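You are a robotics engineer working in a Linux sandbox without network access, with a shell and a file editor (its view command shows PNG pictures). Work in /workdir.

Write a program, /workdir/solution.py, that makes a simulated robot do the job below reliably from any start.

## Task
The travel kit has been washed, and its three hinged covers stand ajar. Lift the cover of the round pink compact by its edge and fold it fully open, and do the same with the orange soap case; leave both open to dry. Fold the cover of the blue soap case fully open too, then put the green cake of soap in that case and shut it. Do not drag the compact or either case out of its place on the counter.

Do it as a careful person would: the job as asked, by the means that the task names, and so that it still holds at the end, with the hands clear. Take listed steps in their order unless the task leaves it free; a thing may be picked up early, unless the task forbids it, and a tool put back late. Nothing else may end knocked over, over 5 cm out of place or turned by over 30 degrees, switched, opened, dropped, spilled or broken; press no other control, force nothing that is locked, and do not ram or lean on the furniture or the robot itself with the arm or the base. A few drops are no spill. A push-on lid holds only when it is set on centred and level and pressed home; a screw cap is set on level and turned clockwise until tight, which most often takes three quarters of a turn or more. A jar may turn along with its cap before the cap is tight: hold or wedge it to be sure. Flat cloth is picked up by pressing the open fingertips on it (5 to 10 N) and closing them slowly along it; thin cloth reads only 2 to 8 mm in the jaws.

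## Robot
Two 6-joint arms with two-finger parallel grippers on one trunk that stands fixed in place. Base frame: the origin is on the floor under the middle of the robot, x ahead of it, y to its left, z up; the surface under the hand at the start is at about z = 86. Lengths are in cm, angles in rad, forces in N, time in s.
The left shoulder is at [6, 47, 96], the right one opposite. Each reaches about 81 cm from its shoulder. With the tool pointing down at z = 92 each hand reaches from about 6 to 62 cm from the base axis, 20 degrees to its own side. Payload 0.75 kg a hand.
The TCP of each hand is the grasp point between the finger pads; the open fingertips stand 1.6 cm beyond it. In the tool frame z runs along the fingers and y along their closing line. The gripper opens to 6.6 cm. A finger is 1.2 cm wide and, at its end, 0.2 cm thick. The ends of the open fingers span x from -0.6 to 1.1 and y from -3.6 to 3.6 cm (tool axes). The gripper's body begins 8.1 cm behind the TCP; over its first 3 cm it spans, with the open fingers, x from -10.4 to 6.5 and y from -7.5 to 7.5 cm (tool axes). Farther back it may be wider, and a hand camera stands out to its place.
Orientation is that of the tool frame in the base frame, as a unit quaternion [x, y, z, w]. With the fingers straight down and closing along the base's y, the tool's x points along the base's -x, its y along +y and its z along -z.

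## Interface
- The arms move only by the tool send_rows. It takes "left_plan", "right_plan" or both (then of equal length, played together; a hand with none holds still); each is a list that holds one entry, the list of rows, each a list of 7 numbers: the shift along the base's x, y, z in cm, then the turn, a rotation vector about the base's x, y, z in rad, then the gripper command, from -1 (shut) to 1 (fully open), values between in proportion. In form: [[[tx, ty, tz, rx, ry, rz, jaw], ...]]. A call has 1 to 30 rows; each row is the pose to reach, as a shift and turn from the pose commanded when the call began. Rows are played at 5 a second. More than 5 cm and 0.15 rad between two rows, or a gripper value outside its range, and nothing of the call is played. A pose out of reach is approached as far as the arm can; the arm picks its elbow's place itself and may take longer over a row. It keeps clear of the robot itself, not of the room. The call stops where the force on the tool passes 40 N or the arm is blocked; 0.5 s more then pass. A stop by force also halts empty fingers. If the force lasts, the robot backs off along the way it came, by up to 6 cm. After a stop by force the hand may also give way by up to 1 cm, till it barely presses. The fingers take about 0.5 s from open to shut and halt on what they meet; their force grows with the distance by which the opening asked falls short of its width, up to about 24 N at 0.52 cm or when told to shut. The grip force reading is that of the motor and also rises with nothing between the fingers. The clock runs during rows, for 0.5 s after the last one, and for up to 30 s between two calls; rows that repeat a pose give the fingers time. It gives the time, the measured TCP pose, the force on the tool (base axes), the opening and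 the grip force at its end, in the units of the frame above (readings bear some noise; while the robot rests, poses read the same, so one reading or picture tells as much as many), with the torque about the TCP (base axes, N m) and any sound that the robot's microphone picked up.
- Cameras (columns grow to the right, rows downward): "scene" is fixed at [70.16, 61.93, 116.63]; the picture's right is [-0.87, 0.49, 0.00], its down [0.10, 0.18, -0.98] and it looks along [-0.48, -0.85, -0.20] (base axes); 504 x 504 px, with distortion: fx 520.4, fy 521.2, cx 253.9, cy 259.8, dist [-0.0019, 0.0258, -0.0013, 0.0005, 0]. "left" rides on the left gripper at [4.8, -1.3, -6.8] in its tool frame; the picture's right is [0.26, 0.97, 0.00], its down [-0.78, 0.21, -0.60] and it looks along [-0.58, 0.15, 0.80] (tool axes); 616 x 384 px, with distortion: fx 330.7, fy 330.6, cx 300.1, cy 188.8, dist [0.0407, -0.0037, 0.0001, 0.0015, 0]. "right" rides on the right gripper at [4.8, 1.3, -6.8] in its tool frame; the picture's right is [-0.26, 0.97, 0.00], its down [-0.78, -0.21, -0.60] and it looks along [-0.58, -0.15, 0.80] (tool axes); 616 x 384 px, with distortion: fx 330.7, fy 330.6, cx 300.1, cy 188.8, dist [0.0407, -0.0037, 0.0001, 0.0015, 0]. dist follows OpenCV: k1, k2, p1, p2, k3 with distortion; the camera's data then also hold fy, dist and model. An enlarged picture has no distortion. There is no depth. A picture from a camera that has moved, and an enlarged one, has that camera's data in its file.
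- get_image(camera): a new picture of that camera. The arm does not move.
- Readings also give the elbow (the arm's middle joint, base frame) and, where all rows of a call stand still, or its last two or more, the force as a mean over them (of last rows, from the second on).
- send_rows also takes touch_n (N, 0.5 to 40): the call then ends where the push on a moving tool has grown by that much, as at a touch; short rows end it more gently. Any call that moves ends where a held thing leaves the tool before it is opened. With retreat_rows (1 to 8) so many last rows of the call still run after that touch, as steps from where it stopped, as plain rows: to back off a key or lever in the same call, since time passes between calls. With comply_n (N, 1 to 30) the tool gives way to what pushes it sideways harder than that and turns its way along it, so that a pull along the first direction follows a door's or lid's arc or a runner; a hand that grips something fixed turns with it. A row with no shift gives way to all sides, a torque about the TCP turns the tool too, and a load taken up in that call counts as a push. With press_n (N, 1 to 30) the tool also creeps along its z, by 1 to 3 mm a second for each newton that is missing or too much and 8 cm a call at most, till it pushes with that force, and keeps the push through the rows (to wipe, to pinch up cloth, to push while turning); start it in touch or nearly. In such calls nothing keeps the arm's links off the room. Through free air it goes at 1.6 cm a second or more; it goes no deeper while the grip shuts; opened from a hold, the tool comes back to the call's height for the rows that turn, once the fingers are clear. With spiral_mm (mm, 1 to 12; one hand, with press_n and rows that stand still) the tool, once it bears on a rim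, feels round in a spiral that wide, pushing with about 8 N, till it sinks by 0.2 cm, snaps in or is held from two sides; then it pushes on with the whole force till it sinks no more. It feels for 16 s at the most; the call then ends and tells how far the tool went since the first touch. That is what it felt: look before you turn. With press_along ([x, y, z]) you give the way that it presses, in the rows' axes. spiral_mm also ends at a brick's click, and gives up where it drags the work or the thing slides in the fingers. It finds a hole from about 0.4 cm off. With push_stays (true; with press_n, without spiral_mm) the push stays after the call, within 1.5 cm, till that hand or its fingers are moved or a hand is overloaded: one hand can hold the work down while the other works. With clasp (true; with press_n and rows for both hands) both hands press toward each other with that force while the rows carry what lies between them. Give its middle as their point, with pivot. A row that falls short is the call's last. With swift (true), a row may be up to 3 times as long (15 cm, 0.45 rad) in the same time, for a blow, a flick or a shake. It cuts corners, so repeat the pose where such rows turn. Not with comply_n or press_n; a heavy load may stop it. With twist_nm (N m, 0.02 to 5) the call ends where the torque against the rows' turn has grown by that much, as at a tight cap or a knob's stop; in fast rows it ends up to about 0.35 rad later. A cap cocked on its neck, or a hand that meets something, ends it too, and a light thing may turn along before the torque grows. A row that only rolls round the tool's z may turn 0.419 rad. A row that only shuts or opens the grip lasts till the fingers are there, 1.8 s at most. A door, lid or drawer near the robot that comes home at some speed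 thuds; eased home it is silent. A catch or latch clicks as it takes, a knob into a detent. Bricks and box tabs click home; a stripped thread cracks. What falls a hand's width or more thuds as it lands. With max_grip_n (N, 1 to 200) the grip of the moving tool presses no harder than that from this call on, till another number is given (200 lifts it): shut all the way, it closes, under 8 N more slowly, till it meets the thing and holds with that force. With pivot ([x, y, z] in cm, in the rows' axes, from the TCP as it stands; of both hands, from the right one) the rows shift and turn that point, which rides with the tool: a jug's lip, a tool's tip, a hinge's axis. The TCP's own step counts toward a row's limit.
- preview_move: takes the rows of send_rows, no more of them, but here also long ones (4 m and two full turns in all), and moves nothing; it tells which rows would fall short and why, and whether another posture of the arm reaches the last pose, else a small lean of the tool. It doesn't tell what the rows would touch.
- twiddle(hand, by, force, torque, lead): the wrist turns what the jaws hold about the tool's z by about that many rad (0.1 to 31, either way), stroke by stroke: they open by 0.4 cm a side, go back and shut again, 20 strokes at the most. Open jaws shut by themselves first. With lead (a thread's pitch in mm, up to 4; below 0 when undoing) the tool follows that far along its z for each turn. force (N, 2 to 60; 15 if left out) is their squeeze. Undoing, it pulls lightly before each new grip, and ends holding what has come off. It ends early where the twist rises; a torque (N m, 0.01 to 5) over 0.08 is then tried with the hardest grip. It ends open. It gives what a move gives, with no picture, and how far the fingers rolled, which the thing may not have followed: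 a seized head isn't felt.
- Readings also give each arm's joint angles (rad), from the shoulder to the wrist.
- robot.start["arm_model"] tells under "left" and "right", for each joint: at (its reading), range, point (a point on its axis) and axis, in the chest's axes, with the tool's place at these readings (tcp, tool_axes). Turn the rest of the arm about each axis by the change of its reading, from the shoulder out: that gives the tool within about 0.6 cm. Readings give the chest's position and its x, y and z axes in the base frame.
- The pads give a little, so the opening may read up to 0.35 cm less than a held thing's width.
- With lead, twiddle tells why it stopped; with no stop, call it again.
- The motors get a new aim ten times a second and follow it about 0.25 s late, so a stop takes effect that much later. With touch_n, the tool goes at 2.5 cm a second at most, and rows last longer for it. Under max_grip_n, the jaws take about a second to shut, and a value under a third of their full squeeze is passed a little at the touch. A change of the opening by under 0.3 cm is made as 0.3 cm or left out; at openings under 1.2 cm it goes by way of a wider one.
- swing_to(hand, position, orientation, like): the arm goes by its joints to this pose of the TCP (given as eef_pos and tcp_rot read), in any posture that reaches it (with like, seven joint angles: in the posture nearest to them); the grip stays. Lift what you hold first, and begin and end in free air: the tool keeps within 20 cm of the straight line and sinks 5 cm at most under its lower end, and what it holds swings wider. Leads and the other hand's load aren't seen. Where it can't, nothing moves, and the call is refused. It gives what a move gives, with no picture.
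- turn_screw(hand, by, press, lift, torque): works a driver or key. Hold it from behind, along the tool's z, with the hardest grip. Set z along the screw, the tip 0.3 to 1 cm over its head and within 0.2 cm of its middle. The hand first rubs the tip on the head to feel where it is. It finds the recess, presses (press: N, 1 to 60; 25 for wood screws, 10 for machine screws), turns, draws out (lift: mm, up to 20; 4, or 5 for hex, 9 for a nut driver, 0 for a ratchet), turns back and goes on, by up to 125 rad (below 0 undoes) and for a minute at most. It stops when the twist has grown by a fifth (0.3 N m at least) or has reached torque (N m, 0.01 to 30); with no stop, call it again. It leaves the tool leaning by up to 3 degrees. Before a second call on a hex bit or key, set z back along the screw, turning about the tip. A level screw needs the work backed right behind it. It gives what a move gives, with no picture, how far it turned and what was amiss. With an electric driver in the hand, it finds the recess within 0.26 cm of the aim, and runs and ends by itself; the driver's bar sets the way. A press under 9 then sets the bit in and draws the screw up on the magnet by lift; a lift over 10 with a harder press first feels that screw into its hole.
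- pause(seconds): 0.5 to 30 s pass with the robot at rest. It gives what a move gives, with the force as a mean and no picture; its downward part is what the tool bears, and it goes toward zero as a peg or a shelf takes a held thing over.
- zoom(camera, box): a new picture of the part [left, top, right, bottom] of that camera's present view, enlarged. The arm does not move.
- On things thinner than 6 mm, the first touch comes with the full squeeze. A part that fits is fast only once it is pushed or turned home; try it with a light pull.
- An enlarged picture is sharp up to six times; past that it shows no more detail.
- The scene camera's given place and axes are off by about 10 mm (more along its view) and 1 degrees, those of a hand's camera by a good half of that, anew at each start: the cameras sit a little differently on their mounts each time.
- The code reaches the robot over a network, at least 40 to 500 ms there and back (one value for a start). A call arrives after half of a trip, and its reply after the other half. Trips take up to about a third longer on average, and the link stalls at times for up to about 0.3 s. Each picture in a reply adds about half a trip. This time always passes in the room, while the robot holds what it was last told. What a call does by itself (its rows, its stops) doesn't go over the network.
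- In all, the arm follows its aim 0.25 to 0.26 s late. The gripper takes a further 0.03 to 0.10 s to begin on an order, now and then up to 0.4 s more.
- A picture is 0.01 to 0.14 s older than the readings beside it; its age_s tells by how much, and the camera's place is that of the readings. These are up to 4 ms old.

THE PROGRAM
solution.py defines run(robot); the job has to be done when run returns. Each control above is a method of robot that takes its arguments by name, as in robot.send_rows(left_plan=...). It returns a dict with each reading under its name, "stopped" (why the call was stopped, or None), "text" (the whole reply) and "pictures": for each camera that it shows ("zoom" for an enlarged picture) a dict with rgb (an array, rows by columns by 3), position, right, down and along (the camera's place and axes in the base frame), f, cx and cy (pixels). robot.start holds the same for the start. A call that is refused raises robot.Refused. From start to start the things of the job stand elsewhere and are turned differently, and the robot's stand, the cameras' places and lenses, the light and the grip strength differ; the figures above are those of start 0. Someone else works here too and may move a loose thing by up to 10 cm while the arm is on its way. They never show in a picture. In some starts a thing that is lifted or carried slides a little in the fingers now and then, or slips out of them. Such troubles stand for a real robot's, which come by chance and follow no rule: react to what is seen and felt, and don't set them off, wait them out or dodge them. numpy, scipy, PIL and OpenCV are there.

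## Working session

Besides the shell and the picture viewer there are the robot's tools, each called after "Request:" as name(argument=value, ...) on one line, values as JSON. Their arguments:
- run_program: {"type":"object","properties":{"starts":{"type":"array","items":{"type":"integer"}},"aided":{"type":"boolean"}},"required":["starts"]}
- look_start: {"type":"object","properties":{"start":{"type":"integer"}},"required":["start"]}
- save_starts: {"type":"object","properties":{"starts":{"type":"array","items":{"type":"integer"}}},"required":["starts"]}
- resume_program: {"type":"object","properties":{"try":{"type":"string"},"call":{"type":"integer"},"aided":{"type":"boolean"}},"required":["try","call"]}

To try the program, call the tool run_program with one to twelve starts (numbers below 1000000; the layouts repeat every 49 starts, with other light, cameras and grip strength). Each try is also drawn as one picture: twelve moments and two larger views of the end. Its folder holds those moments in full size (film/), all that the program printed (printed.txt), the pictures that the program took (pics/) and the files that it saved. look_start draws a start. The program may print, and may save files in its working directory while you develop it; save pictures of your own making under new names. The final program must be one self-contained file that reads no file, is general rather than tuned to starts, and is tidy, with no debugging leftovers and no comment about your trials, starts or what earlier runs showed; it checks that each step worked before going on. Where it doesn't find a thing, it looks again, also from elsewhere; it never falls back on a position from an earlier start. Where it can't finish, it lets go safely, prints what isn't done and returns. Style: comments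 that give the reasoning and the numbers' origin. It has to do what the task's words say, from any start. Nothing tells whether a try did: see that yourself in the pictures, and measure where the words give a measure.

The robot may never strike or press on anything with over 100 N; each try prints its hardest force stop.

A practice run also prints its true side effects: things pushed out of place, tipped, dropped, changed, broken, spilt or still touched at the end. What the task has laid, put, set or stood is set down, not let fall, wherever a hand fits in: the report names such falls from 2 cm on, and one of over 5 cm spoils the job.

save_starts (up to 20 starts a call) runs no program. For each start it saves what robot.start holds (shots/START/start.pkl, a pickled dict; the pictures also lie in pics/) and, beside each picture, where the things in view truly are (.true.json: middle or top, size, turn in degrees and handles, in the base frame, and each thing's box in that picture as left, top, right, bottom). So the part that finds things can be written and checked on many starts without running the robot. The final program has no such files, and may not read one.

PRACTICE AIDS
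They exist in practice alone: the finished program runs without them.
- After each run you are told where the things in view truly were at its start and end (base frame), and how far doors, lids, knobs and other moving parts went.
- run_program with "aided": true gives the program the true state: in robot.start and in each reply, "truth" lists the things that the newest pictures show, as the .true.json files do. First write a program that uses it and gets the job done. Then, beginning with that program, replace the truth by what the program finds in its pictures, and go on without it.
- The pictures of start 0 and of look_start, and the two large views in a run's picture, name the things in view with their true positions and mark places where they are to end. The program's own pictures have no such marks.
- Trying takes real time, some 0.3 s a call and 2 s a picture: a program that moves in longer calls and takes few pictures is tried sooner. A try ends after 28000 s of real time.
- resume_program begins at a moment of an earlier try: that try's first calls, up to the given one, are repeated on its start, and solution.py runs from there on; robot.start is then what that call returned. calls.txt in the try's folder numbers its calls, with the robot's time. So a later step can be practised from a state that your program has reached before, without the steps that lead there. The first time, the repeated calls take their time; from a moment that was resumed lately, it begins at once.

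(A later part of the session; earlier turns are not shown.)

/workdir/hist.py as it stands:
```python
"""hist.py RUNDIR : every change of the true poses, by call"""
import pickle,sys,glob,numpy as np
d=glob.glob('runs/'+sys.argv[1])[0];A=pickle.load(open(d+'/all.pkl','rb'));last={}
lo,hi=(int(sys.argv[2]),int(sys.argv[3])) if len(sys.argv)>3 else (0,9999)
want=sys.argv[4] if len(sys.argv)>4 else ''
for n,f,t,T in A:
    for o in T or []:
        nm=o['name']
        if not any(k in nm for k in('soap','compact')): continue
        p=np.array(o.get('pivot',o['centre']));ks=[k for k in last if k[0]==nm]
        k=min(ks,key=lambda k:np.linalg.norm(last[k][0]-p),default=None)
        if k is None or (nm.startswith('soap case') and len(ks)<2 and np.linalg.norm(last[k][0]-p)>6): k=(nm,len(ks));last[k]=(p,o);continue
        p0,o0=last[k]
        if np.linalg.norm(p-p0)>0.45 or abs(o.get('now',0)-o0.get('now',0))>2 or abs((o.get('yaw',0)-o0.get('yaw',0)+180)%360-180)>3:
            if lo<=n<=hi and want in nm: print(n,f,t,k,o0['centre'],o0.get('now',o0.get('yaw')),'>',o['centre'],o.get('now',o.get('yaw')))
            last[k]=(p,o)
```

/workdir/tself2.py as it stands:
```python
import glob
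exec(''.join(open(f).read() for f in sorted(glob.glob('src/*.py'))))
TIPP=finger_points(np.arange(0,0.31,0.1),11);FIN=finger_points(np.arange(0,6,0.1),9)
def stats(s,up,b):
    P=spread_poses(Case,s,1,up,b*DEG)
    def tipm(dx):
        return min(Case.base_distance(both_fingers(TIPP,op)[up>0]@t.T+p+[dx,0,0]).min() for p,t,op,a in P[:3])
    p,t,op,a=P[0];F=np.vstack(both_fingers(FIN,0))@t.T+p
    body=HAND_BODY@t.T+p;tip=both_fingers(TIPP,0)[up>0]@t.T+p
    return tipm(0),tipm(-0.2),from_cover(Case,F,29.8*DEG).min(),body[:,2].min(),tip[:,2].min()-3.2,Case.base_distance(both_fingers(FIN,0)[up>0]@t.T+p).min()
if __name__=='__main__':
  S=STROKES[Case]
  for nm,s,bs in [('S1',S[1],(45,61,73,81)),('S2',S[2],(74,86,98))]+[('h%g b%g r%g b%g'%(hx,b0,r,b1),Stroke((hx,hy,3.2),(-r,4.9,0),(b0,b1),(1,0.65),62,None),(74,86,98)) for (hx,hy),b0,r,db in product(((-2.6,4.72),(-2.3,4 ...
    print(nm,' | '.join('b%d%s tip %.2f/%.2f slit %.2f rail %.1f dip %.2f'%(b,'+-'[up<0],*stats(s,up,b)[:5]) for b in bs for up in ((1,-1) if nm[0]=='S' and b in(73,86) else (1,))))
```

```bash
cd /workdir; cat src/70_job.py src/62_soap.py
```

```text
# ---------------------------------------------------------------- the job

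NEAR_ENOUGH = 5 * DEG  # a cover's angle is measured to about 1.5 degrees
PRESS_FORCES = (9, 16, 23, 29, 35)  # N, tried in turn till the catch clicks; a catch takes up to about 25
SOAP_GRIP = 15  # N
ATTEMPTS = 8
# Spots to look at (ahead, and to the arm's own side), so that the counter within reach shows twice.
OVERVIEW = ((48, 28), (48, 12), (28, 0), (32, 20))


class Job:
    def __init__(self, robot):
        self.world = World()
        self.arms = [Arm(robot, self.world, side) for side in SIDES]
        self.working = self.arms[0]
        self.view = None  # the last picture from a lookout
        self.lookouts = {}  # for each thing, the arm and posture from which its cover was last measured

    def take(self, arm):
        """Let this arm work; the other one gets out of its way."""
        if self.working is not arm:
            self.working.park()
        self.working = arm

    def overview(self, distance=44, swing=0.0):
        """Pictures of the counter from each hand."""
        views = []
        for arm in self.arms:
            self.take(arm)
            views += arm.views_of([(np.array([x, -SIDES[arm.side] * y, COUNTER]), distance, swing) for x, y in OVERVIEW])
        return views

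    def survey(self):
        """Calibrate the cameras and find all four things."""
        for arm in self.arms:
            arm.park()
        views = self.overview()
        for side in SIDES:
            any(self.world.learn_mount(view) for view in views if view.side == side)
        for thing in self.world.things:
            for swing in (0.5, -0.5, None):
                if self.world.find(views, thing):
                    break
                if swing is None:
                    raise GiveUp(f"{thing.name} is nowhere to be seen")
                views += self.overview(38, swing)

    def locate(self, thing):
        """Look for a thing afresh: round its last place, then all over the counter."""
        views, last = [], thing.frame()[0]
        for arm in sorted(self.arms, key=lambda arm: arm is not self.working):
            self.take(arm)
            views += arm.views_of([(last, 40, 0), (last, 33, 0.5), (last, 33, -0.5)])
            if self.world.find(views, thing):
                return
        if not self.world.find(views + self.overview(), thing):
            raise GiveUp(f"{thing.name} is nowhere to be seen")

    def measure(self, arm, thing, lookout, touched=False):
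        """Measure a thing from close by. Tells whether it is about as it was believed to be. Once it
        was touched, its cover may stand at any angle."""
        believed = thing.pose
        self.take(arm)
        arm.travel(lookout)
        arm.set_opening(FULL_GAP)
        self.view = arm.look()
        if (touched or not self.world.track(self.view, thing, GOOD_FIT)) and not self.world.find([self.view], thing):
            self.locate(thing)
            self.take(arm)
            arm.travel(lookout)
        return np.all(np.abs(thing.pose - believed) < [1.5, 1.5, 6 * DEG, 2.5 * DEG])

    def reach_for(self, arm, thing, lookout, poses):
        """Measure a thing and bring the hand to the first of these poses in its frame. Tells whether
        the thing is still there, so that the hand may go on."""
        for _ in range(2):
            if not self.measure(arm, thing, lookout):
                return False
            place, tool, opening, _ = thing.placed(poses)[0]
            arm.set_opening(opening)
            arm.travel(arm.joints(place, tool), pace=2)
            # This closest picture counts most. If the fingers hide too much, a second look from
            # the lookout has to do for showing that nobody moved the thing.
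            self.world.loosen(thing, NEW_SPREAD / 12)
            if self.world.track(arm.look(), thing, least_seen=0.15):
                break
        return True

    def spread(self, arm, poses):
        """Put the fingers in under a cover and spread them."""
        place, tool, _, _ = poses[1]
        arm.line(place - 1.5 * tool[:, 2] + 0.15 * UP, tool)
        arm.settle()
        arm.line(place + 0.15 * UP, tool, pace=0.7)
        sunk = 0.2  # what finger and rim give under the load; the readings correct it
        for _ in range(2):
            arm.follow([arm.leaning(place - sunk * UP, tool, HOLD_DOWN)], pace=1.5, touching=True)
            sunk = place[2] - arm.pose()[0][2]
        if sunk > 0.9:
            raise Blocked("the lower finger does not meet the base")
        # The fingers step half-way through each step of the hand. Joints stick and jump in a
        # pause, so only the last steps go singly, to feel for the hinge's stop.
        steps = [(arm.leaning(place - sunk * UP, tool, HOLD_DOWN), opening) for place, tool, opening, _ in poses[1:-1]]
        path = between([q for q, _ in steps], parts=2)
        openings = np.repeat([opening for _, opening in steps], 2)[1:-1].tolist()
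        done = 0
        for step in range(max(len(steps) - 3, 1), len(steps)):
            arm.follow(path[done:2 * step], openings=openings[done:2 * step], touching=True)
            done, (place, tool, opening, _) = 2 * step, poses[step + 1]
            if arm.gap < opening - 0.25:
                break
        # The lower finger lets go of the base before the fingers shut, or it would drag it along.
        arm.follow([arm.joints(place + (0.1 - sunk) * UP, tool)], openings=[arm.gap - 0.4], touching=True)
        arm.set_opening(0)
        arm.line(place + 0.1 * UP - APPROACH * tool[:, 2], tool)

    def push(self, arm, poses):
        """Push the soap along, or a cover toward shut. A cover that gets there is pressed home."""
        _, (place, tool, _, _), *stroke, clear, away = poses
        arm.line(place, tool)
        arm.clicked = False
        arm.follow([arm.joints(place, tool) for place, tool, _, _ in stroke], pace=0.5, touching=True)
        place, _, _, angle = stroke[-1]
        for force in PRESS_FORCES if angle == 0 else ():
            arm.follow([arm.leaning(place - 0.2 * UP, tool, force)], pace=0.5, hold=2, touching=True)
            if arm.clicked:
                break
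        arm.line(*clear[:2], pace=0.7)
        arm.line(*away[:2])

    def stands_at(self, thing, goal):
        if goal:  # only a stroke against the hinge's stop ends at an exact angle
            return thing.pose[3] > goal - (NEAR_ENOUGH if goal == thing.shape.full_open else 15 * DEG)
        # A cover that only rests on its catch stands 2.5 degrees open: the click tells better.
        return thing.pose[3] < (NEAR_ENOUGH if any(arm.clicked for arm in self.arms) else 1 * DEG)

    def move_cover(self, thing, goal):
        """Work on a cover, stroke by stroke, till it is seen to stand at this angle."""
        for _ in range(ATTEMPTS):
            if self.stands_at(thing, goal):
                return
            choices = opening_choices(thing, goal) if goal else islice(shutting_choices(self.arms, thing), 300)
            arm, lookout, poses = best_plan(self.arms, thing, choices)
            self.lookouts[thing] = arm, lookout
            if self.reach_for(arm, thing, lookout, poses):
                try:
                    (self.spread if goal else self.push)(arm, thing.placed(poses))
                except Blocked:
                    arm.withdraw(0)
                self.world.reset(thing, [*thing.pose[:3], min(poses[-1][3], thing.shape.full_open)])
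                self.measure(arm, thing, lookout, touched=True)
        if not self.stands_at(thing, goal):
            raise GiveUp(f"the cover of {thing.name} stays at {thing.pose[3] / DEG:.0f} degrees")

    def open_cover(self, thing):
        """Fold a cover fully open, or for now as far as it keeps out of the blue cover's way."""
        self.move_cover(thing, self.world.free_angle(thing))

    def leave_open(self):
        """Make sure that the two covers stand fully open in the end."""
        for thing in self.world.things[:2]:
            if thing in self.lookouts:
                arm, lookout = self.lookouts[thing]
                self.world.loosen(thing, NEW_SPREAD / 5)
                self.measure(arm, thing, lookout)
            self.move_cover(thing, thing.shape.full_open)

    def soap_in_hand(self, arm, grip):
        """Where the soap truly sits in the hand (the TCP's pose in its frame), from a picture."""
        view, (place, tool) = arm.look(), arm.pose()
        heading = tool @ grip[1].T
        spread = np.zeros((7, 7))
        spread[:3, :3] = tool @ np.diag([0.7, 0.15, 0.5]) ** 2 @ tool.T
        spread[3:6, 3:6] = tool @ np.diag(np.array([3, 8, 2]) * DEG) ** 2 @ tool.T
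        spread[6, 6] = 1
        origin = place - heading @ grip[0]
        fit = Fit(view, self.world.soap, origin, heading, 0, spread)
        heading = turn(fit.change[3:6]) @ heading
        return (place - origin - fit.change[:3]) @ heading, heading.T @ tool

    def carry(self, carry):
        """From just before the soap: take it, carry it low to its target and set it down."""
        arm, grip = carry.arm, tips_at(GRIP_HEIGHT, carry.take)
        (place, tool), = self.world.soap.placed([grip])
        arm.line(place - 2 * tool[:, 2], tool)
        arm.settle()
        arm.line(place, tool, pace=0.7)
        arm.settle()
        arm.set_opening(0, max_grip_n=SOAP_GRIP)
        if not 4.6 < arm.gap < 5.3:  # the soap alone reads 5.1; with a case's wall it reads 5.4
            raise Blocked("the fingers did not close on the soap's width")
        soap = (Soap.base - grip[0]) @ grip[1]
        start = raised(place, tool, soap)
        route = carry_route(arm, start, raised(*release_pose(carry.target, soap, carry.leave), soap), soap)
        if route is None:
            raise Blocked("there is no way for the soap")
        arm.line(*start)
        arm.follow(route, pace=2)
        grip = self.soap_in_hand(arm, grip)
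        place, tool = release_pose(carry.target, (Soap.base - grip[0]) @ grip[1], carry.leave)
        arm.line(place + UP, tool, pace=0.7)
        arm.settle()
        if carry.target.shape is Case:
            self.let_into_case(arm, place, tool)
        else:
            arm.line(place, tool, pace=0.5)
        arm.withdraw(FULL_GAP)

    def let_into_case(self, arm, place, tool):
        """Let the soap go as low in the case as the fingers can open. Fingers that bear on the walls
        would lift the case, so they close a little again before they rise."""
        for higher in (0, 0.35, 0.7, 1.2):
            arm.line(place + higher * UP, tool, pace=0.5)
            arm.set_opening(RELEASE_GAP)
            let_go = arm.gap > RELEASE_GAP - 0.1
            arm.set_opening(arm.gap - 0.4)
            if let_go:
                arm.line(place + (higher + 2) * UP, tool)
                arm.set_opening(FULL_GAP)
                if arm.gap > FULL_GAP - 0.2:
                    return

    def shove_soap(self):
        """Slide the soap out of a place where the fingers do not get round it."""
        soap = self.world.soap
        arm, lookout, poses = best_plan(self.arms, soap, shoving_choices(self.arms, soap))
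        if self.reach_for(arm, soap, lookout, poses):
            try:
                self.push(arm, soap.placed(poses))
            except Blocked:
                arm.withdraw(0)
            self.world.reset(soap, [*arm.pose()[0][:2], *soap.pose[2:]])
            self.locate(soap)

    def move_soap(self, into_case, slack=1.2):
        """One try at carrying the soap. Tells whether it is then seen in the case."""
        soap, blue = self.world.soap, self.world.blue
        plan = plan_soap(self.world, self.arms, into_case, slack)
        if plan is None:
            self.shove_soap()
            return False
        carry, lookout, beside = plan
        arm, grip = carry.arm, backed_off((*tips_at(GRIP_HEIGHT, carry.take), FULL_GAP, 0))
        if carry.target is blue and not self.measure(arm, blue, beside):
            return False
        if not self.reach_for(arm, soap, lookout, [grip]):
            return False
        try:
            self.carry(carry)
            self.world.reset(soap, [*carry.target.pose[:3], 0])
        except Blocked:
            self.world.reset(soap, [*arm.pose()[0][:2], *soap.pose[2:]])
            arm.withdraw(FULL_GAP)
        if carry.target is blue:
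            self.measure(arm, blue, beside, touched=True)
            if self.world.soap_in_case(self.view):
                return True
        self.locate(soap)
        return False

    def open_blue(self):
        """Fold the blue cover open. Where it would come to hang over the soap, that is moved away first."""
        for _ in range(ATTEMPTS):
            now = awkwardness(self.arms, self.world.soap)
            with self.world.blue_open():
                if awkwardness(self.arms, self.world.soap) <= now + 2:
                    break
            self.move_soap(into_case=False)
        self.move_cover(self.world.blue, Case.full_open)

    def put_soap_in(self):
        if not any(self.move_soap(True, 1.2 + 0.6 * attempt) for attempt in range(ATTEMPTS)):
            raise GiveUp("the soap does not get into the case")

    def rest(self):
        """Draw the working arm back. Each move on a thing has let go of it by now, blocked or not."""
        with suppress(Blocked):
            self.working.park()

    def persist(self, step):
        """Do a step. It goes by what it sees, so it can be begun again if a move on the way is blocked."""
        for _ in range(2):
            with suppress(Blocked):
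                return step()
            self.rest()
        return step()


def run(robot):
    job = Job(robot)
    world = job.world
    steps = [("finding the things", job.survey),
             ("opening the compact", partial(job.open_cover, world.compact)),
             ("opening the orange case", partial(job.open_cover, world.orange)),
             ("opening the blue case", job.open_blue),
             ("putting the soap in", job.put_soap_in),
             ("shutting the blue case", partial(job.move_cover, world.blue, 0)),
             ("checking the open covers", job.leave_open)]
    try:
        while steps:
            job.persist(steps[0][1])
            steps.pop(0)
    except (GiveUp, Blocked) as trouble:
        print(f"Stopped: {trouble}. Not done: {', '.join(name for name, _ in steps)}.")
    job.rest()


# ---------------------------------------------------------------- moving the soap
# The soap is gripped across its width. The hand may pitch freely about the closing line, which
# lets it reach far; what it pitches or rolls between taking and leaving the soap tilts the soap.

GRIP_HEIGHT = 1.7  # fingertips high on the soap's upright sides, so that it hangs low in the case
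RELEASE_GAP = 5.55  # the soap's 5.2 and a little
CARRY_HEIGHT = 4.3  # of the soap's underside: over the rim, but low in case it slips out
FINGERTIPS = np.array([0.2, 0, TIP])


class Hold(NamedTuple):
    """A way to have the fingers across the soap, or across the case: tool axes in that frame."""
    cost: float
    pitch: float
    tool: np.ndarray
    wrist: float  # the last joint's angle


class Carry(NamedTuple):
    cost: float
    arm: Arm
    take: np.ndarray
    target: Thing
    leave: np.ndarray


def tips_at(height, tool):
    return height * UP - tool @ FINGERTIPS, tool


def holds(arm, thing):
    """The ways in which an arm can get at the soap or into the case, and back out."""
    world, found = arm.world, []
    # On the soap, the fingers need room all the way as they shut, or they would take a wall with it.
    height, openings, rolls = ((GRIP_HEIGHT, (FULL_GAP, 5.9, 5.2), [0]) if thing.shape is Soap
                               else (3, [RELEASE_GAP], range(-32, 33, 8)))
    for flip, pitch, roll in product((90, -90), range(-48, 49, 8), rolls):
        tool = about_y(roll * DEG) @ about_z(flip * DEG) @ about_y(np.pi - pitch * DEG)
        poses = thing.placed([tips_at(height, tool), backed_off(tips_at(height, tool))])
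        postures = np.array([arm.joints(*pose) for pose in poses])
        cost = posture_cost(postures)
        room = np.min([arm.room(postures, opening, [world.soap, thing]) for opening in openings]) if cost < np.inf else 0
        if room > 0.3:
            # Slanting fingers get less deep into the case, which leaves the soap a longer fall.
            found.append(Hold(cost + 2 * shortfall(room, 2) + (pitch / 90) ** 2 + (roll / 18) ** 2, pitch, tool, postures[0, 5]))
    return found


def carries(arm, takes, target, leaves):
    """Pairs of holds. The soap may come down tilted by 16 degrees end to end. It turns the short
    way round, which must not lead past the wrist's stop."""
    return [Carry(take.cost + leave.cost + ((take.pitch - leave.pitch) / 25) ** 2, arm, take.tool, target, leave.tool)
            for take in takes for leave in leaves if abs(take.pitch - leave.pitch) <= 16 and abs(take.wrist - leave.wrist) < 2.8]


def release_pose(target, soap, tool):
    """The lowest pose in which the held soap (points in the tool frame) can be let go: on the
    counter, or else with neither it nor the opened fingers touching the case."""
    soap = soap @ tool.T
    middle = (soap.min(0) + soap.max(0)) / 2
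    if target.shape is Soap:
        return target.placed([(-np.r_[middle[:2], soap[:, 2].min()], tool)])[0]
    fingers = np.vstack(both_fingers(finger_points(np.arange(0, 5, 0.15), 3), RELEASE_GAP)) @ tool.T
    for height, aside in product(np.arange(1.6, 6, 0.1), (0, 0.15, -0.15, 0.3, -0.3)):
        place = np.array([aside, 0, height]) - middle
        if Case.base_distance(fingers + place - 0.25 * UP).min() > 0 and Case.base_distance(soap + place).min() > 0.1:
            break
    return target.placed([(place, tool)])[0]


def raised(place, tool, soap):
    """This pose lifted till the held soap is at the height for carrying."""
    return place + (COUNTER + CARRY_HEIGHT - (soap @ tool.T + place)[:, 2].min()) * UP, tool


def carry_route(arm, start, goal, soap):
    """Postures that carry the soap between two poses, round the open covers or else over them."""
    swing = turn_vector(goal[1] @ start[1].T)
    along = unit((goal[0] - start[0]) * [1, 1, 0] + 1e-6)
    aside = np.cross(UP, along)
    detours = [[start[0] + side * aside, goal[0] + side * aside + past * along]
               for side in (4, -4, 8, -8, 12, -12) for past in (0, -5)]
    points = np.vstack([soap, hand_points(RELEASE_GAP)])
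    for detour in [[], *detours, [start[0] + 7 * UP, goal[0] + 7 * UP]]:
        places = np.vstack([start[0], between([start[0], *detour, goal[0]], 2.0)])
        poses = [(place, turn(k / (len(places) - 1) * swing) @ start[1]) for k, place in enumerate(places)]
        postures = np.array([arm.joints(*pose) for pose in poses])
        if joint_margin(postures) > -0.05 and np.abs(np.diff(postures, axis=0)).max() < 0.8:
            rooms = np.array([arm.world.clearance(points @ tool.T + place, [arm.world.soap]) for place, tool in poses])
            if np.all(rooms > np.minimum(rooms[[0, -1]].min(0), 1.0) - 0.3):
                return postures
    return None


def first_workable(choices):
    """The first of these carries that has a route, with lookouts for measuring the soap and the target."""
    for carry in choices[:12]:
        arm, grip = carry.arm, tips_at(GRIP_HEIGHT, carry.take)
        soap = (Soap.base - grip[0]) @ grip[1]
        start, goal = arm.world.soap.placed([grip])[0], release_pose(carry.target, soap, carry.leave)
        if carry_route(arm, raised(*start, soap), raised(*goal, soap), soap) is not None:
            lookouts = [arm.lookout(thing, arm.joints(*backed_off(pose)), FULL_GAP)[1]
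                        for thing, pose in ((arm.world.soap, start), (carry.target, goal))]
            if all(lookout is not None for lookout in lookouts):
                return carry, *lookouts
    return None


def cheapest(choices):
    return min((choice.cost for choice in choices), default=np.inf)


def plan_soap(world, arms, into_case, slack):
    """A carry of the soap into the blue case; or, if that is not yet wanted or costs over `slack` more
    than it need, to a spot on the counter from which it is easier: nearer the other arm, lying another
    way or clear of a cover. Gives None if no hand can take the soap."""
    def best_carry(takes, target, leaves, limit=np.inf):
        pairs = [carry for arm in arms for carry in carries(arm, takes[arm], target, leaves[arm]) if carry.cost < limit]
        return first_workable(sorted(pairs, key=lambda carry: carry.cost))

    takes = {arm: holds(arm, world.soap) for arm in arms}
    with world.blue_open():
        leaves = {arm: holds(arm, world.blue) for arm in arms}
    least = min(map(cheapest, leaves.values()))
    direct = best_carry(takes, world.blue, leaves) if into_case else None
    if direct and direct[0].cost < least + slack:
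        return direct
    if not any(takes.values()):
        return None
    spots = sorted(product(range(22, 46, 4), range(-16, 17, 4)), key=lambda spot: np.linalg.norm(spot - world.soap.pose[:2]))
    for spot, heading in product(spots, np.arange(0, 180, 30) * DEG):
        with world.blue_open(), world.soap.supposed_at(np.r_[spot, heading, 0]):
            if min(world.clearance(Soap.base * [0, 0, 1] + [*spot, COUNTER], [world.soap])) < 7:
                continue
            target, there = copy(world.soap), {arm: holds(arm, world.soap) for arm in arms}
            easy = best_carry(there, world.blue, leaves, least + slack / 2)
        plan = easy and best_carry(takes, target, there, min(map(cheapest, takes.values())) + 2.5 * slack)
        if plan:
            return plan
    return direct


def awkwardness(arms, soap):
    return min(cheapest(holds(arm, soap)) for arm in arms)


def shoving_choices(arms, soap):
    """Pushes that slide the soap lengthwise or sideways to where it can be taken, with their cost.
    The fingertips stand 2 cm apart, so that it cannot turn off them."""
    world, (origin, heading) = arms[0].world, soap.frame()
    for way, distance in product(np.arange(4) * np.pi / 2, (4, 7, 10)):
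        shifts = np.outer(np.arange(distance + 1), about_z(way)[:, 0])
        rooms = [min(world.clearance((Soap.base + shift) @ heading.T + origin, [soap])) for shift in shifts]
        rub = min(rooms[0], 0.5) - min(rooms)  # how far the soap would push what it slides along
        with soap.supposed_at(soap.pose + np.r_[heading[:2] @ shifts[-1], 0, 0]):
            cost = awkwardness(arms, soap) + 5 * max(rub, 0) + 0.05 * distance
        if rub > 0.5 or cost == np.inf:
            continue
        for flip, pitch, roll in product((0, np.pi), range(-16, 49, 16), range(-30, 31, 15)):
            tool = about_z(way) @ turn([roll * DEG, 0, 0]) @ about_y(np.pi - pitch * DEG) @ about_z(flip)
            place, _ = tips_at(1.0, tool)
            while Soap.base_distance(hand_points(2.0) @ tool.T + place).min() < 0:
                place = place - 0.2 * shifts[1]
            first, last = [(place + shift - shifts[1], tool, 2.0, None) for shift in shifts[[0, -1]]]
            if Soap.base_distance(hand_points(2.0) @ tool.T + backed_off(first)[0]).min() > 0.8:
                stroke = [(place + shift, tool, 2.0, None) for shift in shifts]
                yield cost + (roll / 40) ** 2, [backed_off(first), first, *stroke, last, backed_off(last)]
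```

```bash
cd /workdir; cat tself4.py; echo ------; cat topt.py; echo ------; cat tcontact.py; echo -----; cat brief.sh; echo ----; cat dev.py | head -150
```

```text
from tself2 import *
for (hx,hy),b0,r,db in product(((-2.8,4.6),(-2.6,4.72)),(0.95,),(5.8,6.0,6.2),(1.2,1.45)):
    s=Stroke((hx,hy,3.2),(-r,4.85,0),(b0,b0+db),(1,0.6),66,None)
    print(hx,b0,r,db,' | '.join('b%d tip %.2f slit %.2f rail %.1f'%(b,*np.array(stats(s,-1,b))[[0,2,3]]) for b in (53,61,69,77)))
print('S1',' | '.join('b%d tip %.2f slit %.2f rail %.1f'%(b,*np.array(stats(STROKES[Case][1],-1,b))[[0,2,3]]) for b in (53,61,69,77)))
for i,s in enumerate(STROKES[Case]):
  if i>4:
    out=[]
    for b in s.bearings:
        m=[min(Case.base_distance(both_fingers(TIPP,op)[up>0]@t.T+p).min() for p,t,op,a in spread_poses(Case,s,1,up,b*DEG)) for up in (1,-1)]
        out.append('b%d:%.2f/%.2f'%(b,*m))
    print('S%d'%i,*out)
------
"""topt.py layout angle : all feasible blue strokes"""
from troom import *
for s,a in zip(sys.argv[1::2],sys.argv[2::2]):
    J,W=setup(int(s));W.compact.pose[3]=125*DEG;W.orange.pose[3]=W.free_angle(W.orange);W.blue.pose[3]=float(a)*DEG
    print('L',s,a,'blue',W.blue.pose[:2],round(W.blue.pose[2]/DEG),'orange',W.orange.pose[:2],'compact',W.compact.pose[:2],'soap',W.soap.pose[:2])
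    rows=options(J,W.blue,opening_choices(W.blue,Case.full_open));g={}
    for r in rows:
        if r[0]>-0.5: g.setdefault((r[2],r[3][0],r[3][1],'+-'[r[3][1]*r[3][2]<0]),[]).append('b%d:%.1f/e%.2f'%(r[3][3],min(r[4]),r[1]))
    for k,v in g.items(): print('  ',*k,' '.join(v))
------
"""tcontact.py RUNDIR from to thing : modelled contacts along a stroke, using the true motion of the thing"""
import pickle,sys,glob,re
exec(''.join(open(f).read() for f in sorted(glob.glob('src/*.py'))))
np.set_printoptions(precision=2,suppress=True,linewidth=200)
d=glob.glob('runs/'+sys.argv[1]+'*')[0];a,b=int(sys.argv[2]),int(sys.argv[3]);k=int(sys.argv[4])
LOG,V=pickle.load(open(d+'/log.pkl','rb'));txt=open(d+'/dev.log').read().split('\n')
W=World();th=W.things[k]
# state after the entry picture = that stored with the next view; else parse
ent=[l for l in txt if 'entry' in l and a<=int(l.split()[0][1:])<=b][-1];n0=int(ent.split()[0][1:])
nx=[v for v in V if v and v['n']>n0];v=nx[0] if nx else [v for v in V if v][-1]
W.state=v['state'].copy()
est=np.array([float(x) for x in re.search(r'est \[(.*?)\]',ent)[1].split()]);tr0=np.array(eval(ent.split('true')[1]))
backs=np.r_[np.arange(0,6,0.05)];FIN=finger_points(backs,21);B=np.tile(backs,42);S=np.repeat(np.linspace(0,1,21),2*len(backs))
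for l in txt:
    if not l.startswith('#') or ' e[' not in l: continue
    n=int(l.split()[0][1:])
    if not n0<n<=b: continue
    e=[x for x in LOG if x[0]==n][0];gap=float(re.search(r'gap ([\d.-]+)',l)[1]);t=np.array([float(x) for x in re.sub(r'.* g\d+ ?','',l).split('|')[0].split()])
    pose=np.r_[est[:2]+t[:2]-tr0[:2],(est[2]+90+t[3]-tr0[3])*DEG,t[5]*DEG];o,h=th.frame(pose);p,R=W.tool_pose(e[1],e[4])
    F=[(f@R.T+p-o)@h for f in both_fingers(FIN,gap)];F.sort(key=lambda f:f[:,2].mean())
    dl=th.shape.base_distance(F[0]);du=from_cover(th.shape,F[1],pose[3]);i,j=dl.argmin(),du.argmin()
    print(n,'gap',gap,'a',t[5],'yaw',t[3]-tr0[3],'ez',re.search(r'e\[(.*?)\]',l)[1].split()[2],'| low %.2f'%dl[i],F[0][i],'b%.2f s%.1f'%(B[i],S[i]),'| up %.2f'%du[j],(F[1][j]-th.shape.hinge)@about_y(pose[3]),'b%.2f s%.1f'%(B[j],S[j]))
-----
#!/bin/bash
sed -n "/$2/,\$p" runs/$1/dev.log | grep -v "entry\| view " | awk '{l=$0; if ($0 ~ /^#/) {sub(/.* g[0-9]+ /,"",l); if (l==last) next; last=l} print}' | cut -c1-130 | head -${3:-30}
----


# ======== development hooks
import pickle as _pk, time as _time
import builtins as _bi
_F = open('dev.log', 'w')
def print(*a):
    _bi.print(*a, file=_F, flush=True)
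    if str(a[0]).startswith('Stopped'): _bi.print(*a)
np.set_printoptions(precision=2, suppress=True, linewidth=200)
_CUR = []; _LOG = []; _ALL = []; _VIEWS = []; _T = {}; _N = [0]; _VERB = [False]; _JOB = []
def _truth_of(th):
    if th.pose is None or not _T.get('t'): return None
    nb = {Case: 'soap case', Compact: 'powder compact', Soap: 'cake of soap'}[th.shape]
    nl = {Case: 'soap case lid', Compact: 'compact lid', Soap: None}[th.shape]
    bs = [t for t in _T['t'] if t['name'] == nb]
    if not bs: return None
    b = min(bs, key=lambda t: np.hypot(*(np.array(t['centre'][:2]) - th.pose[:2])))
    ls = [t for t in _T['t'] if t['name'] == nl]
    a = min(ls, key=lambda t: np.linalg.norm(np.array(t['pivot']) - b['centre']))['now'] if ls else 0
    return [*b['centre'], b['yaw'], b['tilt'], a]
def _merge(new):
    old = _T.get('t') or []
    key = lambda t: np.array(t.get('pivot', t['centre'])[:2])
    keep = []
    for o in old:
        same = [n for n in new if n['name'] == o['name']]
        if not same or (o['name'].startswith('soap case') and len(same) < 2 and np.linalg.norm(key(same[0]) - key(o)) > 10.5): keep.append(o)
    _T['t'] = list(new) + keep
class _Robot:
    def __init__(s, r): s.r = r; s.start = r.start; s.Refused = r.Refused; _T['t'] = r.start.get('truth')
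    def __getattr__(s, n):
        def call(**k):
            r = getattr(s.r, n)(**k); _N[0] += 1
            if r.get('truth'): _merge(r['truth'])
            _ALL.append((_N[0], n, r.get('time_s'), r.get('truth')))
            if n == 'get_image': _T['pic'] = r['pictures'][k['camera']]
            if r.get('stopped'): print('  #%d STOP' % _N[0], r['stopped'])
            snd = [l for l in r['text'].split('\n') if 'sound' in l.lower() or 'heard' in l.lower()]
            if snd: snd.append(r.get('heard'))
            if snd: print('  #%d' % _N[0], snd)
            return r
        return call
_follow = Arm.follow
def _f(s, path, *a, **k):
    try: _follow(s, path, *a, **k)
    finally:
        _LOG.append((_N[0], s.side, s.aim.copy(), s.command.copy(), s.q.copy(), s.forwards.copy(), k.get('touching', False), s.extra_lag.copy(), s.reply[s.side + '_wrist_force'], s.reply[s.side + '_moment']))
        if _VERB[0] or _CUR:
            e = forward(s.side, s.q)[0] - forward(s.side, s.aim)[0]
            print('#%d e%s' % (_N[0], np.round(e * 10).astype(int)), 'gap %.1f/%.1f' % (s.gap, s.opening), 'F%s' % np.round(s.reply[s.side + '_wrist_force']).astype(int), 'g%.0f' % s.reply[s.side + '_gripper_force'], *[' '.join('%g' % v for v in _truth_of(t) or []) + ' |' for t in _VERB[0] or _CUR])
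Arm.follow = _f
_look = Arm.look
def _l(s):
    v = _look(s); v.n = _N[0]; _VIEWS.append(dict(n=_N[0], side=s.side, gap=v.gap, pic={**_T['pic'], 'rgb': None}, truth=_T['t'], state=s.world.state.copy(), poses=[t.pose for t in s.world.things])); v.rgb = _T['pic']['rgb']; v.k = len(_VIEWS) - 1
    return v
Arm.look = _l
_track = World.track
def _t(s, view, th, *a, **k):
    before = th.pose.copy(); f = _track(s, view, th, *a, **k)
    if view.k >= 8:
        print(' #%d %s %d' % (view.n, 'entry' if k else 'view', view.k), th.name[4:], 'q %.2f seen %.2f' % (f.quality, f.seen) if f else 'LOST', 'est', np.r_[th.pose[:2], th.pose[2:] / DEG - [90, 0]], 'chg', f.change[:3] if f else '', 'true', _truth_of(th))
        im = np.ascontiguousarray(view.rgb[..., ::-1]); o, h = th.frame()
        for u in view.pixels(view.outline([x @ h.T + o for x in th.solids(th.pose[3])])[0]):
            if abs(u).max() < 2000: cv2.circle(im, tuple(np.round(u).astype(int)), 1, (0, 255, 255), -1)
        cv2.imwrite('ov%02d_%s.jpg' % (view.k, th.name.split()[1]), im)
    return f
World.track = _t
def _save():
    _pk.dump((_LOG, _VIEWS), open('log.pkl', 'wb')); _pk.dump(_ALL, open('all.pkl', 'wb'))
def _overlay(view, solids, tag):
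    im = np.ascontiguousarray(view.rgb[..., ::-1])
    for u in view.pixels(view.outline(solids)[0]):
        if abs(u).max() < 2000: cv2.circle(im, tuple(np.round(u).astype(int)), 1, (0, 255, 255), -1)
    cv2.imwrite('ov%02d_%s.jpg' % (view.k, tag), im)
_SNAP = {}
def _snap():
    J = _JOB[0]; W = J.world
    _SNAP[_N[0]] = _pk.dumps((W.state, W.spread, [t.pose for t in W.things], [{k: v for k, v in a.__dict__.items() if k not in ('robot', 'world', 'reply')} for a in J.arms], None if J.working is None else J.working.side, _T['t']))
    _pk.dump(_SNAP, open('snap.pkl', 'wb'))
_measure = Job.measure
def _m(s, *a, **k):
    r = _measure(s, *a, **k); _snap(); return r
Job.measure = _m
def _restore(robot):
    import base64
    r = _Robot(robot); st, sp, poses, arms, w, _T['t'] = _pk.loads(base64.b64decode(_STATE)); _N[0] = _CALL
    class R: start = {s + '_joint angles': [0] * 7 for s in SIDES} | {s + '_finger_gap': 0 for s in SIDES}
    J = Job(R); _JOB.append(J); J.world.state, J.world.spread = st, sp; _VIEWS.extend([None] * 50)
    for t, p in zip(J.world.things, poses): t.pose = p
    for a, d in zip(J.arms, arms):
        a.__dict__.update(d); a.robot = r
        if a.side == w: J.working = a
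    return J
_fit = Fit.__init__
def _fi(s, view, *a): _fit(s, view, *a); _T['fit'] = s; _T['fitview'] = view
Fit.__init__ = _fi
_sih = Job.soap_in_hand
def _sih2(J, arm, grip):
    r = _sih(J, arm, grip); fit, view, tool = _T['fit'], _T['fitview'], arm.pose()[1]
    print(' #%d in hand %d q %.2f seen %.2f' % (view.n, view.k, fit.quality, fit.seen), fit.change[:3] @ tool, fit.change[3:6] @ tool / DEG); _overlay(view, fit.solids, 'hand'); return r
Job.soap_in_hand = _sih2
def _bl(s, *a): Exception.__init__(s, *a); print('blocked', *a)
Blocked.__init__ = _bl
_sic = World.soap_in_case
def _sic2(s, view): r = _sic(s, view); print("soap in case", r); return r
World.soap_in_case = _sic2
exec_info = {}
_sp = spread_poses
def spread_poses(shape, stroke, flank, upper, bearing):
    P = _sp(shape, stroke, flank, upper, bearing)
    for p in P: exec_info[id(p[0])] = (STROKES[shape].index(stroke), flank, upper, round(bearing / DEG))
    return P
def _info(arm, thing, poses):
    Q = np.array([arm.joints(p, t) for p, t, _, _ in thing.placed(poses)])
    room = np.min([arm.room([q], p[2], [thing]) for q, p in zip(Q, poses)], 0)
    return (*exec_info.get(id(poses[1][0]), (-1, 0, poses[1][2], np.arccos(-poses[1][1][2, 2]) / DEG)), Q[:, 2].min() - CRANK, np.abs(np.diff(Q[1:-1], axis=0)).max(), room[0], room[1])
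_bp = best_plan
def best_plan(arms, thing, choices):
    arm, lookout, poses = r = _bp(arms, thing, choices)
    print('plan', thing.name[4:], arm.side, np.round(_info(arm, thing, poses), 2)); return r
_pls = plan_soap
def plan_soap(world, *a):
    r = _pls(world, *a)
    if r is None: print('no hold'); return r
    carry = r[0]
    print('plan soap', carry.arm.side, 'cost %.2f' % carry.cost, 'direct' if carry.target is world.blue else carry.target.pose[:2]); return r
_mc = Job.move_cover
def _mc2(s, th, g):
    _CUR[:] = [th]; _mc(s, th, g); _CUR[:] = []
Job.move_cover = _mc2
_ps = Job.move_soap
def _ps2(s, *a, **k): _CUR[:] = [s.world.soap, s.world.blue]; return _ps(s, *a, **k)
Job.move_soap = _ps2
_lo = Job.leave_open
def _lo2(s): _CUR[:] = []; _lo(s)
Job.leave_open = _lo2
```

```bash
cd /workdir; ./brief.sh 046_start190 "plan blue case left" 30; python hist.py 046_start190 100 130
```

```text
plan blue case left [  8.    -1.    -1.   110.     0.75   0.59   3.82   1.53]
#106 e[ 1  1 -1] gap 6.6/6.6 F[11  2  8] g0 53 12.1 87.6 67 0 73.8 |
#113 e[2 2 3] gap 0.0/0.0 F[-18   8   4] g26 53.1 11.7 87.6 66 0 73.8 |
#114 e[ 5 -1 20] gap 0.0/0.0 F[11 -1 19] g25 53.2 11.6 87.6 66 0 73.8 |
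#115 e[ 3  0 11] gap 0.0/0.0 F[19 -5  0] g26 53 11.7 87.6 66 0 73.8 |
#117 e[ 1 -3 19] gap 4.1/4.2 F[18 -5  6] g0 49.7 13.7 89.6 15 33 80.2 |
#118 e[ 1 -3 19] gap 4.5/4.5 F[18 -6  6] g0 49.4 14.4 89.6 5 34 85.2 |
#119 e[ 2 -1 12] gap 4.9/4.9 F[20 -7  2] g0 49.2 13.9 88.4 -4 15 118.5 |
#120 e[-1  0  0] gap 4.5/4.5 F[-1  0 -7] g0 49 13.9 88.4 -5 14 120.2 |
#122 e[ 0  2 -2] gap 0.0/0.0 F[ 0 -2 -8] g26 47.7 13.9 88.4 -2 15 121.4 |
Stopped: the blue case is nowhere to be seen. Not done: opening the blue case, putting the soap in, shutting the blue case, checki
113 send_rows 235.8 ('soap case', 0) [52.9, 12.4, 87.6] 65.0 > [53.1, 11.7, 87.6] 66.0
114 send_rows 237.1 ('soap case lid', 0) [50.3, 13.3, 92.8] 73.7 > [50.5, 12.9, 92.7] 73.8
116 send_rows 243.2 ('soap case lid', 0) [50.5, 12.9, 92.7] 73.8 > [48.2, 14.7, 92.6] 73.8
116 send_rows 243.2 ('soap case', 0) [53.1, 11.7, 87.6] 66.0 > [51.4, 11.7, 88.5] 47.0
117 send_rows 247.6 ('soap case lid', 0) [48.2, 14.7, 92.6] 73.8 > [48.5, 19.2, 92.1] 80.2
117 send_rows 247.6 ('soap case', 0) [51.4, 11.7, 88.5] 47.0 > [49.7, 13.7, 89.6] 15.0
118 send_rows 249.1 ('soap case lid', 0) [48.5, 19.2, 92.1] 80.2 > [49.0, 20.3, 91.9] 85.2
118 send_rows 249.1 ('soap case', 0) [49.7, 13.7, 89.6] 15.0 > [49.4, 14.4, 89.6] 5.0
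119 send_rows 250.8 ('soap case lid', 0) [49.0, 20.3, 91.9] 85.2 > [49.7, 20.4, 91.3] 118.5
119 send_rows 250.8 ('soap case', 0) [49.4, 14.4, 89.6] 5.0 > [49.2, 13.9, 88.4] -4.0
121 send_rows 253.5 ('soap case lid', 0) [49.7, 20.4, 91.3] 118.5 > [47.9, 20.6, 91.0] 121.2
121 send_rows 253.5 ('soap case', 0) [49.2, 13.9, 88.4] -4.0 > [47.7, 13.9, 88.5] -2.0
```

```bash
cd /workdir; cat tself2.py; echo -----; cat troom.py; echo -----; timeout 200 python tcontact.py 046_start190 106 125 2; ./brief.sh 046_start195 "plan blue case left" 30; timeout 200 python tcontact.py 046_start195 106 125 2; sed -n '/plan blue case left/,$p' runs/046_start190/dev.log | head -12
```

```text
import glob
exec(''.join(open(f).read() for f in sorted(glob.glob('src/*.py'))))
TIPP=finger_points(np.arange(0,0.31,0.1),11);FIN=finger_points(np.arange(0,6,0.1),9)
def stats(s,up,b):
    P=spread_poses(Case,s,1,up,b*DEG)
    def tipm(dx):
        return min(Case.base_distance(both_fingers(TIPP,op)[up>0]@t.T+p+[dx,0,0]).min() for p,t,op,a in P[:3])
    p,t,op,a=P[0];F=np.vstack(both_fingers(FIN,0))@t.T+p
    body=HAND_BODY@t.T+p;tip=both_fingers(TIPP,0)[up>0]@t.T+p
    return tipm(0),tipm(-0.2),from_cover(Case,F,29.8*DEG).min(),body[:,2].min(),tip[:,2].min()-3.2,Case.base_distance(both_fingers(FIN,0)[up>0]@t.T+p).min()
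if __name__=='__main__':
  S=STROKES[Case]
  for nm,s,bs in [('S1',S[1],(45,61,73,81)),('S2',S[2],(74,86,98))]+[('h%g b%g r%g b%g'%(hx,b0,r,b1),Stroke((hx,hy,3.2),(-r,4.9,0),(b0,b1),(1,0.65),62,None),(74,86,98)) for (hx,hy),b0,r,db in product(((-2.6,4.72),(-2.3,4.8),(-2.0,4.8)),(0.7,0.9),(5.6,5.9,6.2),(1.75,)) for b1 in [b0+db]]:
    print(nm,' | '.join('b%d%s tip %.2f/%.2f slit %.2f rail %.1f dip %.2f'%(b,'+-'[up<0],*stats(s,up,b)[:5]) for b in bs for up in ((1,-1) if nm[0]=='S' and b in(73,86) else (1,))))
-----
"""best attainable room from things per layout and stroke"""
import pickle,sys,time,glob
exec(''.join(open(f).read() for f in sorted(glob.glob('src/*.py'))))
np.set_printoptions(precision=2,suppress=True,linewidth=200)
L=pickle.load(open('layouts.pkl','rb'))
class R: start=pickle.load(open('shots/0/start.pkl','rb'))
def options(J,th,choices):
    rows=[]
    for (c,poses,info),arm in product(choices,J.arms):
        P=np.array([arm.joints(p,t) for p,t,_,_ in th.placed(poses)]);jerk=np.abs(np.diff(P[1:-1],axis=0)).max()
        if joint_margin(P)<0 or jerk>0.8: continue
        r=np.min([arm.room([P[k]],poses[k][2],[th]) for k in (0,1,-1,-2,*range(2,len(P)-2,3))],0)
        if min(r[1:])>LEAST_ROOM: rows.append((r[0],P[:,2].min()-CRANK,arm.side[0],info,r))
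    return rows
def setup(s):
    J=Job(R);W=J.world;o=L[s]
    for k,a in(('compact',50),('orange',29.8),('blue',29.8),('soap',0)): W.reset(getattr(W,k),[*o[k][:2],(o[k][2]+90)*DEG,a*DEG])
    return J,W
if __name__=='__main__':
  print(len(HAND_BODY))
  for s in [int(a) for a in sys.argv[1:]] or range(49):
    J,W=setup(s);line=''
    for th,angs in ((W.compact,[50]),(W.orange,[29.8,60]),(W.blue,[29.8,60])):
        goal=th.shape.full_open if th is W.blue else W.free_angle(th)
        for a in angs:
            th.pose[3]=a*DEG;rows=options(J,th,opening_choices(th,goal))
            b=[max([r for r in rows if r[1]>lim],key=lambda r:r[0],default=None) for lim in (0.65,0.4,0)]
            if b[0] is None or b[0][0]<1.2: line+=' | %s%d '%(th.name[4],a)+' '.join('-' if r is None else '%.1f(%s%d b%d)'%(r[0],r[2],r[3][0],r[3][3]) for r in b)
        th.pose[3]=goal
    if line: print(s,line,flush=True)
-----
112 gap 0.0 a 73.8 yaw 0.0 ez -2 | low 0.38 [-0.73 -5.15  3.55] b0.00 s0.6 | up 1.76 [-6.19 -6.15 -1.27] b4.65 s1.0
113 gap 0.0 a 73.8 yaw -1.0 ez 3 | low -0.10 [-1.06 -4.9   3.06] b0.10 s0.5 | up 1.67 [-6.48 -6.   -1.19] b5.45 s1.0
114 gap 0.0 a 73.8 yaw -1.0 ez 20 | low -0.10 [-1.2  -4.9   3.08] b0.00 s0.2 | up 1.58 [-6.32 -5.93 -1.18] b5.20 s1.0
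115 gap 0.0 a 73.8 yaw -1.0 ez 11 | low -0.10 [-0.96 -4.9   3.03] b0.10 s0.4 | up 1.56 [-6.43 -5.92 -1.13] b5.40 s1.0
117 gap 4.1 a 80.2 yaw -52.0 ez 19 | low 1.21 [ 0.34 -4.71  4.41] b0.00 s1.0 | up -0.55 [-6.14 -1.53  0.55] b2.90 s0.5
118 gap 4.5 a 85.2 yaw -62.0 ez 19 | low 1.15 [ 0.41 -4.75  4.35] b0.00 s1.0 | up -0.55 [-6.16 -1.84  0.55] b4.20 s0.5
119 gap 4.9 a 118.5 yaw -71.0 ez 12 | low 0.37 [ 1.94 -4.86  3.57] b0.00 s1.0 | up -0.55 [-5.42 -0.26  0.55] b5.35 s0.9
120 gap 4.5 a 120.2 yaw -72.0 ez 0 | low 0.38 [ 1.97 -4.67  3.58] b0.00 s1.0 | up -0.55 [-6.    1.76  0.55] b5.65 s1.0
122 gap 0.0 a 121.4 yaw -69.0 ez -2 | low 3.32 [ 5.05 -4.83  5.97] b0.00 s1.0 | up -0.55 [-4.84 -4.1   0.55] b1.60 s0.9
124 gap 0.0 a 121.4 yaw -69.0 ez -1 | low 15.66 [13.04  1.04 15.54] b0.00 s0.0 | up 8.20 [-15.55   0.99   1.71] b0.00 s0.0
plan blue case left [  8.    -1.    -1.   124.     0.59   0.78   2.06   0.52]
#106 e[ 0 -1  0] gap 6.6/6.6 F[11  1  8] g0 58.1 10 87.6 71 0 68.5 |
#113 e[2 1 3] gap 0.0/0.0 F[-18   8   4] g25 58.3 9.6 87.6 70 0 68.5 |
#117 e[ 1 -1 21] gap 4.1/4.2 F[-3  1  1] g0 55 11.5 89.2 20 34 83.9 |
#118 e[ 1 -2 22] gap 4.5/4.5 F[18 -5  5] g0 54.6 12.2 89.2 10 34 85.7 |
#119 e[ 2 -1 16] gap 4.9/4.9 F[25 -7  4] g0 54.4 13 88.9 -4 26 95.8 |
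#120 e[-1  1  2] gap 4.5/4.5 F[ 2  0 -8] g0 54.3 13 89 -4 26 96.7 |
#122 e[2 1 1] gap 0.0/0.0 F[-1 -1 -8] g26 52.5 14.4 89.5 12 45 97.3 |
Stopped: the blue case is nowhere to be seen. Not done: opening the blue case, putting the soap in, shutting the blue case, checki
112 gap 0.0 a 68.5 yaw 0.0 ez 0 | low 0.62 [-0.49 -5.19  3.79] b0.00 s0.9 | up 1.26 [-6.05 -6.   -0.69] b4.30 s1.0
113 gap 0.0 a 68.5 yaw -1.0 ez 3 | low -0.10 [-1.14 -4.9   3.1 ] b0.05 s0.6 | up 1.03 [-6.3  -5.66 -0.67] b5.20 s1.0
114 gap 0.0 a 68.5 yaw -1.0 ez 20 | low -0.10 [-0.78 -4.9   3.1 ] b0.35 s0.8 | up 1.01 [-6.4  -5.68 -0.56] b5.45 s1.0
115 gap 0.0 a 68.5 yaw -1.0 ez 15 | low -0.10 [-1.09 -4.9   3.04] b0.00 s0.7 | up 1.08 [-6.3  -5.74 -0.65] b5.25 s1.0
117 gap 4.1 a 83.9 yaw -51.0 ez 21 | low 1.17 [ 0.81 -4.98  4.37] b0.65 s1.0 | up -0.55 [-6.21 -1.41  0.55] b3.20 s0.6
118 gap 4.5 a 85.7 yaw -61.0 ez 22 | low 1.15 [ 0.23 -4.52  4.35] b0.00 s1.0 | up -0.55 [-4.26 -0.87  0.55] b3.15 s1.0
119 gap 4.9 a 95.8 yaw -75.0 ez 16 | low 0.45 [ 0.71 -4.54  3.65] b0.00 s1.0 | up -0.55 [-5.96  2.19  0.55] b5.60 s0.7
120 gap 4.5 a 96.7 yaw -75.0 ez 2 | low 0.50 [ 0.7  -4.42  3.7 ] b0.00 s1.0 | up -0.55 [-5.92 -0.38  0.55] b5.90 s0.6
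122 gap 0.0 a 97.3 yaw -59.0 ez 1 | low 3.03 [ 1.05 -5.35  6.21] b0.00 s1.0 | up -0.48 [-5.36 -4.52  0.6 ] b3.80 s0.9
124 gap 0.0 a 97.3 yaw -59.0 ez 1 | low 13.90 [ 8.43  3.   16.16] b0.00 s0.0 | up 6.91 [-13.53   2.94   3.27] b0.00 s0.0
plan blue case left [  8.    -1.    -1.   110.     0.75   0.59   3.82   1.53]
#106 e[ 1  1 -1] gap 6.6/6.6 F[11  2  8] g0 53 12.1 87.6 67 0 73.8 |
#107 e[3 1 0] gap 6.6/6.6 F[0 1 4] g0 53 12.1 87.6 67 0 73.8 |
 #108 view 20 blue case q 0.83 seen 1.00 est [53.61 11.7  66.72 73.57] chg [0.01 0.06 0.06] true [53.0, 12.1, 87.6, 67.0, 0, 73.8]
#110 e[ 0  1 -2] gap 0.0/0.0 F[-19   7   1] g26 53 12.1 87.6 67 0 73.8 |
 #111 entry 21 blue case q 0.82 seen 0.19 est [53.58 11.67 66.94 73.51] chg [-0.01 -0.01  0.16] true [53.0, 12.1, 87.6, 67.0, 0, 73.8]
#112 e[-1  1 -2] gap 0.0/0.0 F[-1  1  4] g26 53 12.1 87.6 67 0 73.8 |
#113 e[2 2 3] gap 0.0/0.0 F[-18   8   4] g26 53.1 11.7 87.6 66 0 73.8 |
#114 e[ 5 -1 20] gap 0.0/0.0 F[11 -1 19] g25 53.2 11.6 87.6 66 0 73.8 |
#115 e[ 3  0 11] gap 0.0/0.0 F[19 -5  0] g26 53 11.7 87.6 66 0 73.8 |
#117 e[ 1 -3 19] gap 4.1/4.2 F[18 -5  6] g0 49.7 13.7 89.6 15 33 80.2 |
#118 e[ 1 -3 19] gap 4.5/4.5 F[18 -6  6] g0 49.4 14.4 89.6 5 34 85.2 |
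```

```bash
cd /workdir; timeout 500 python topt.py 43 74 48 68 26 70 47 70
```

```text
L 43 74 blue [52.9 12.4] 155 orange [35.  23.8] compact [45.  -9.2] soap [34.9  7.7]Traceback (most recent call last):
  File "/workdir/topt.py", line 6, in <module>
    rows=options(J,W.blue,opening_choices(W.blue,Case.full_open));g={}
  File "/workdir/troom.py", line 9, in options
    for (c,poses,info),arm in product(choices,J.arms):
        ^^^^^^^^^^^^^^
ValueError: not enough values to unpack (expected 3, got 2)
```

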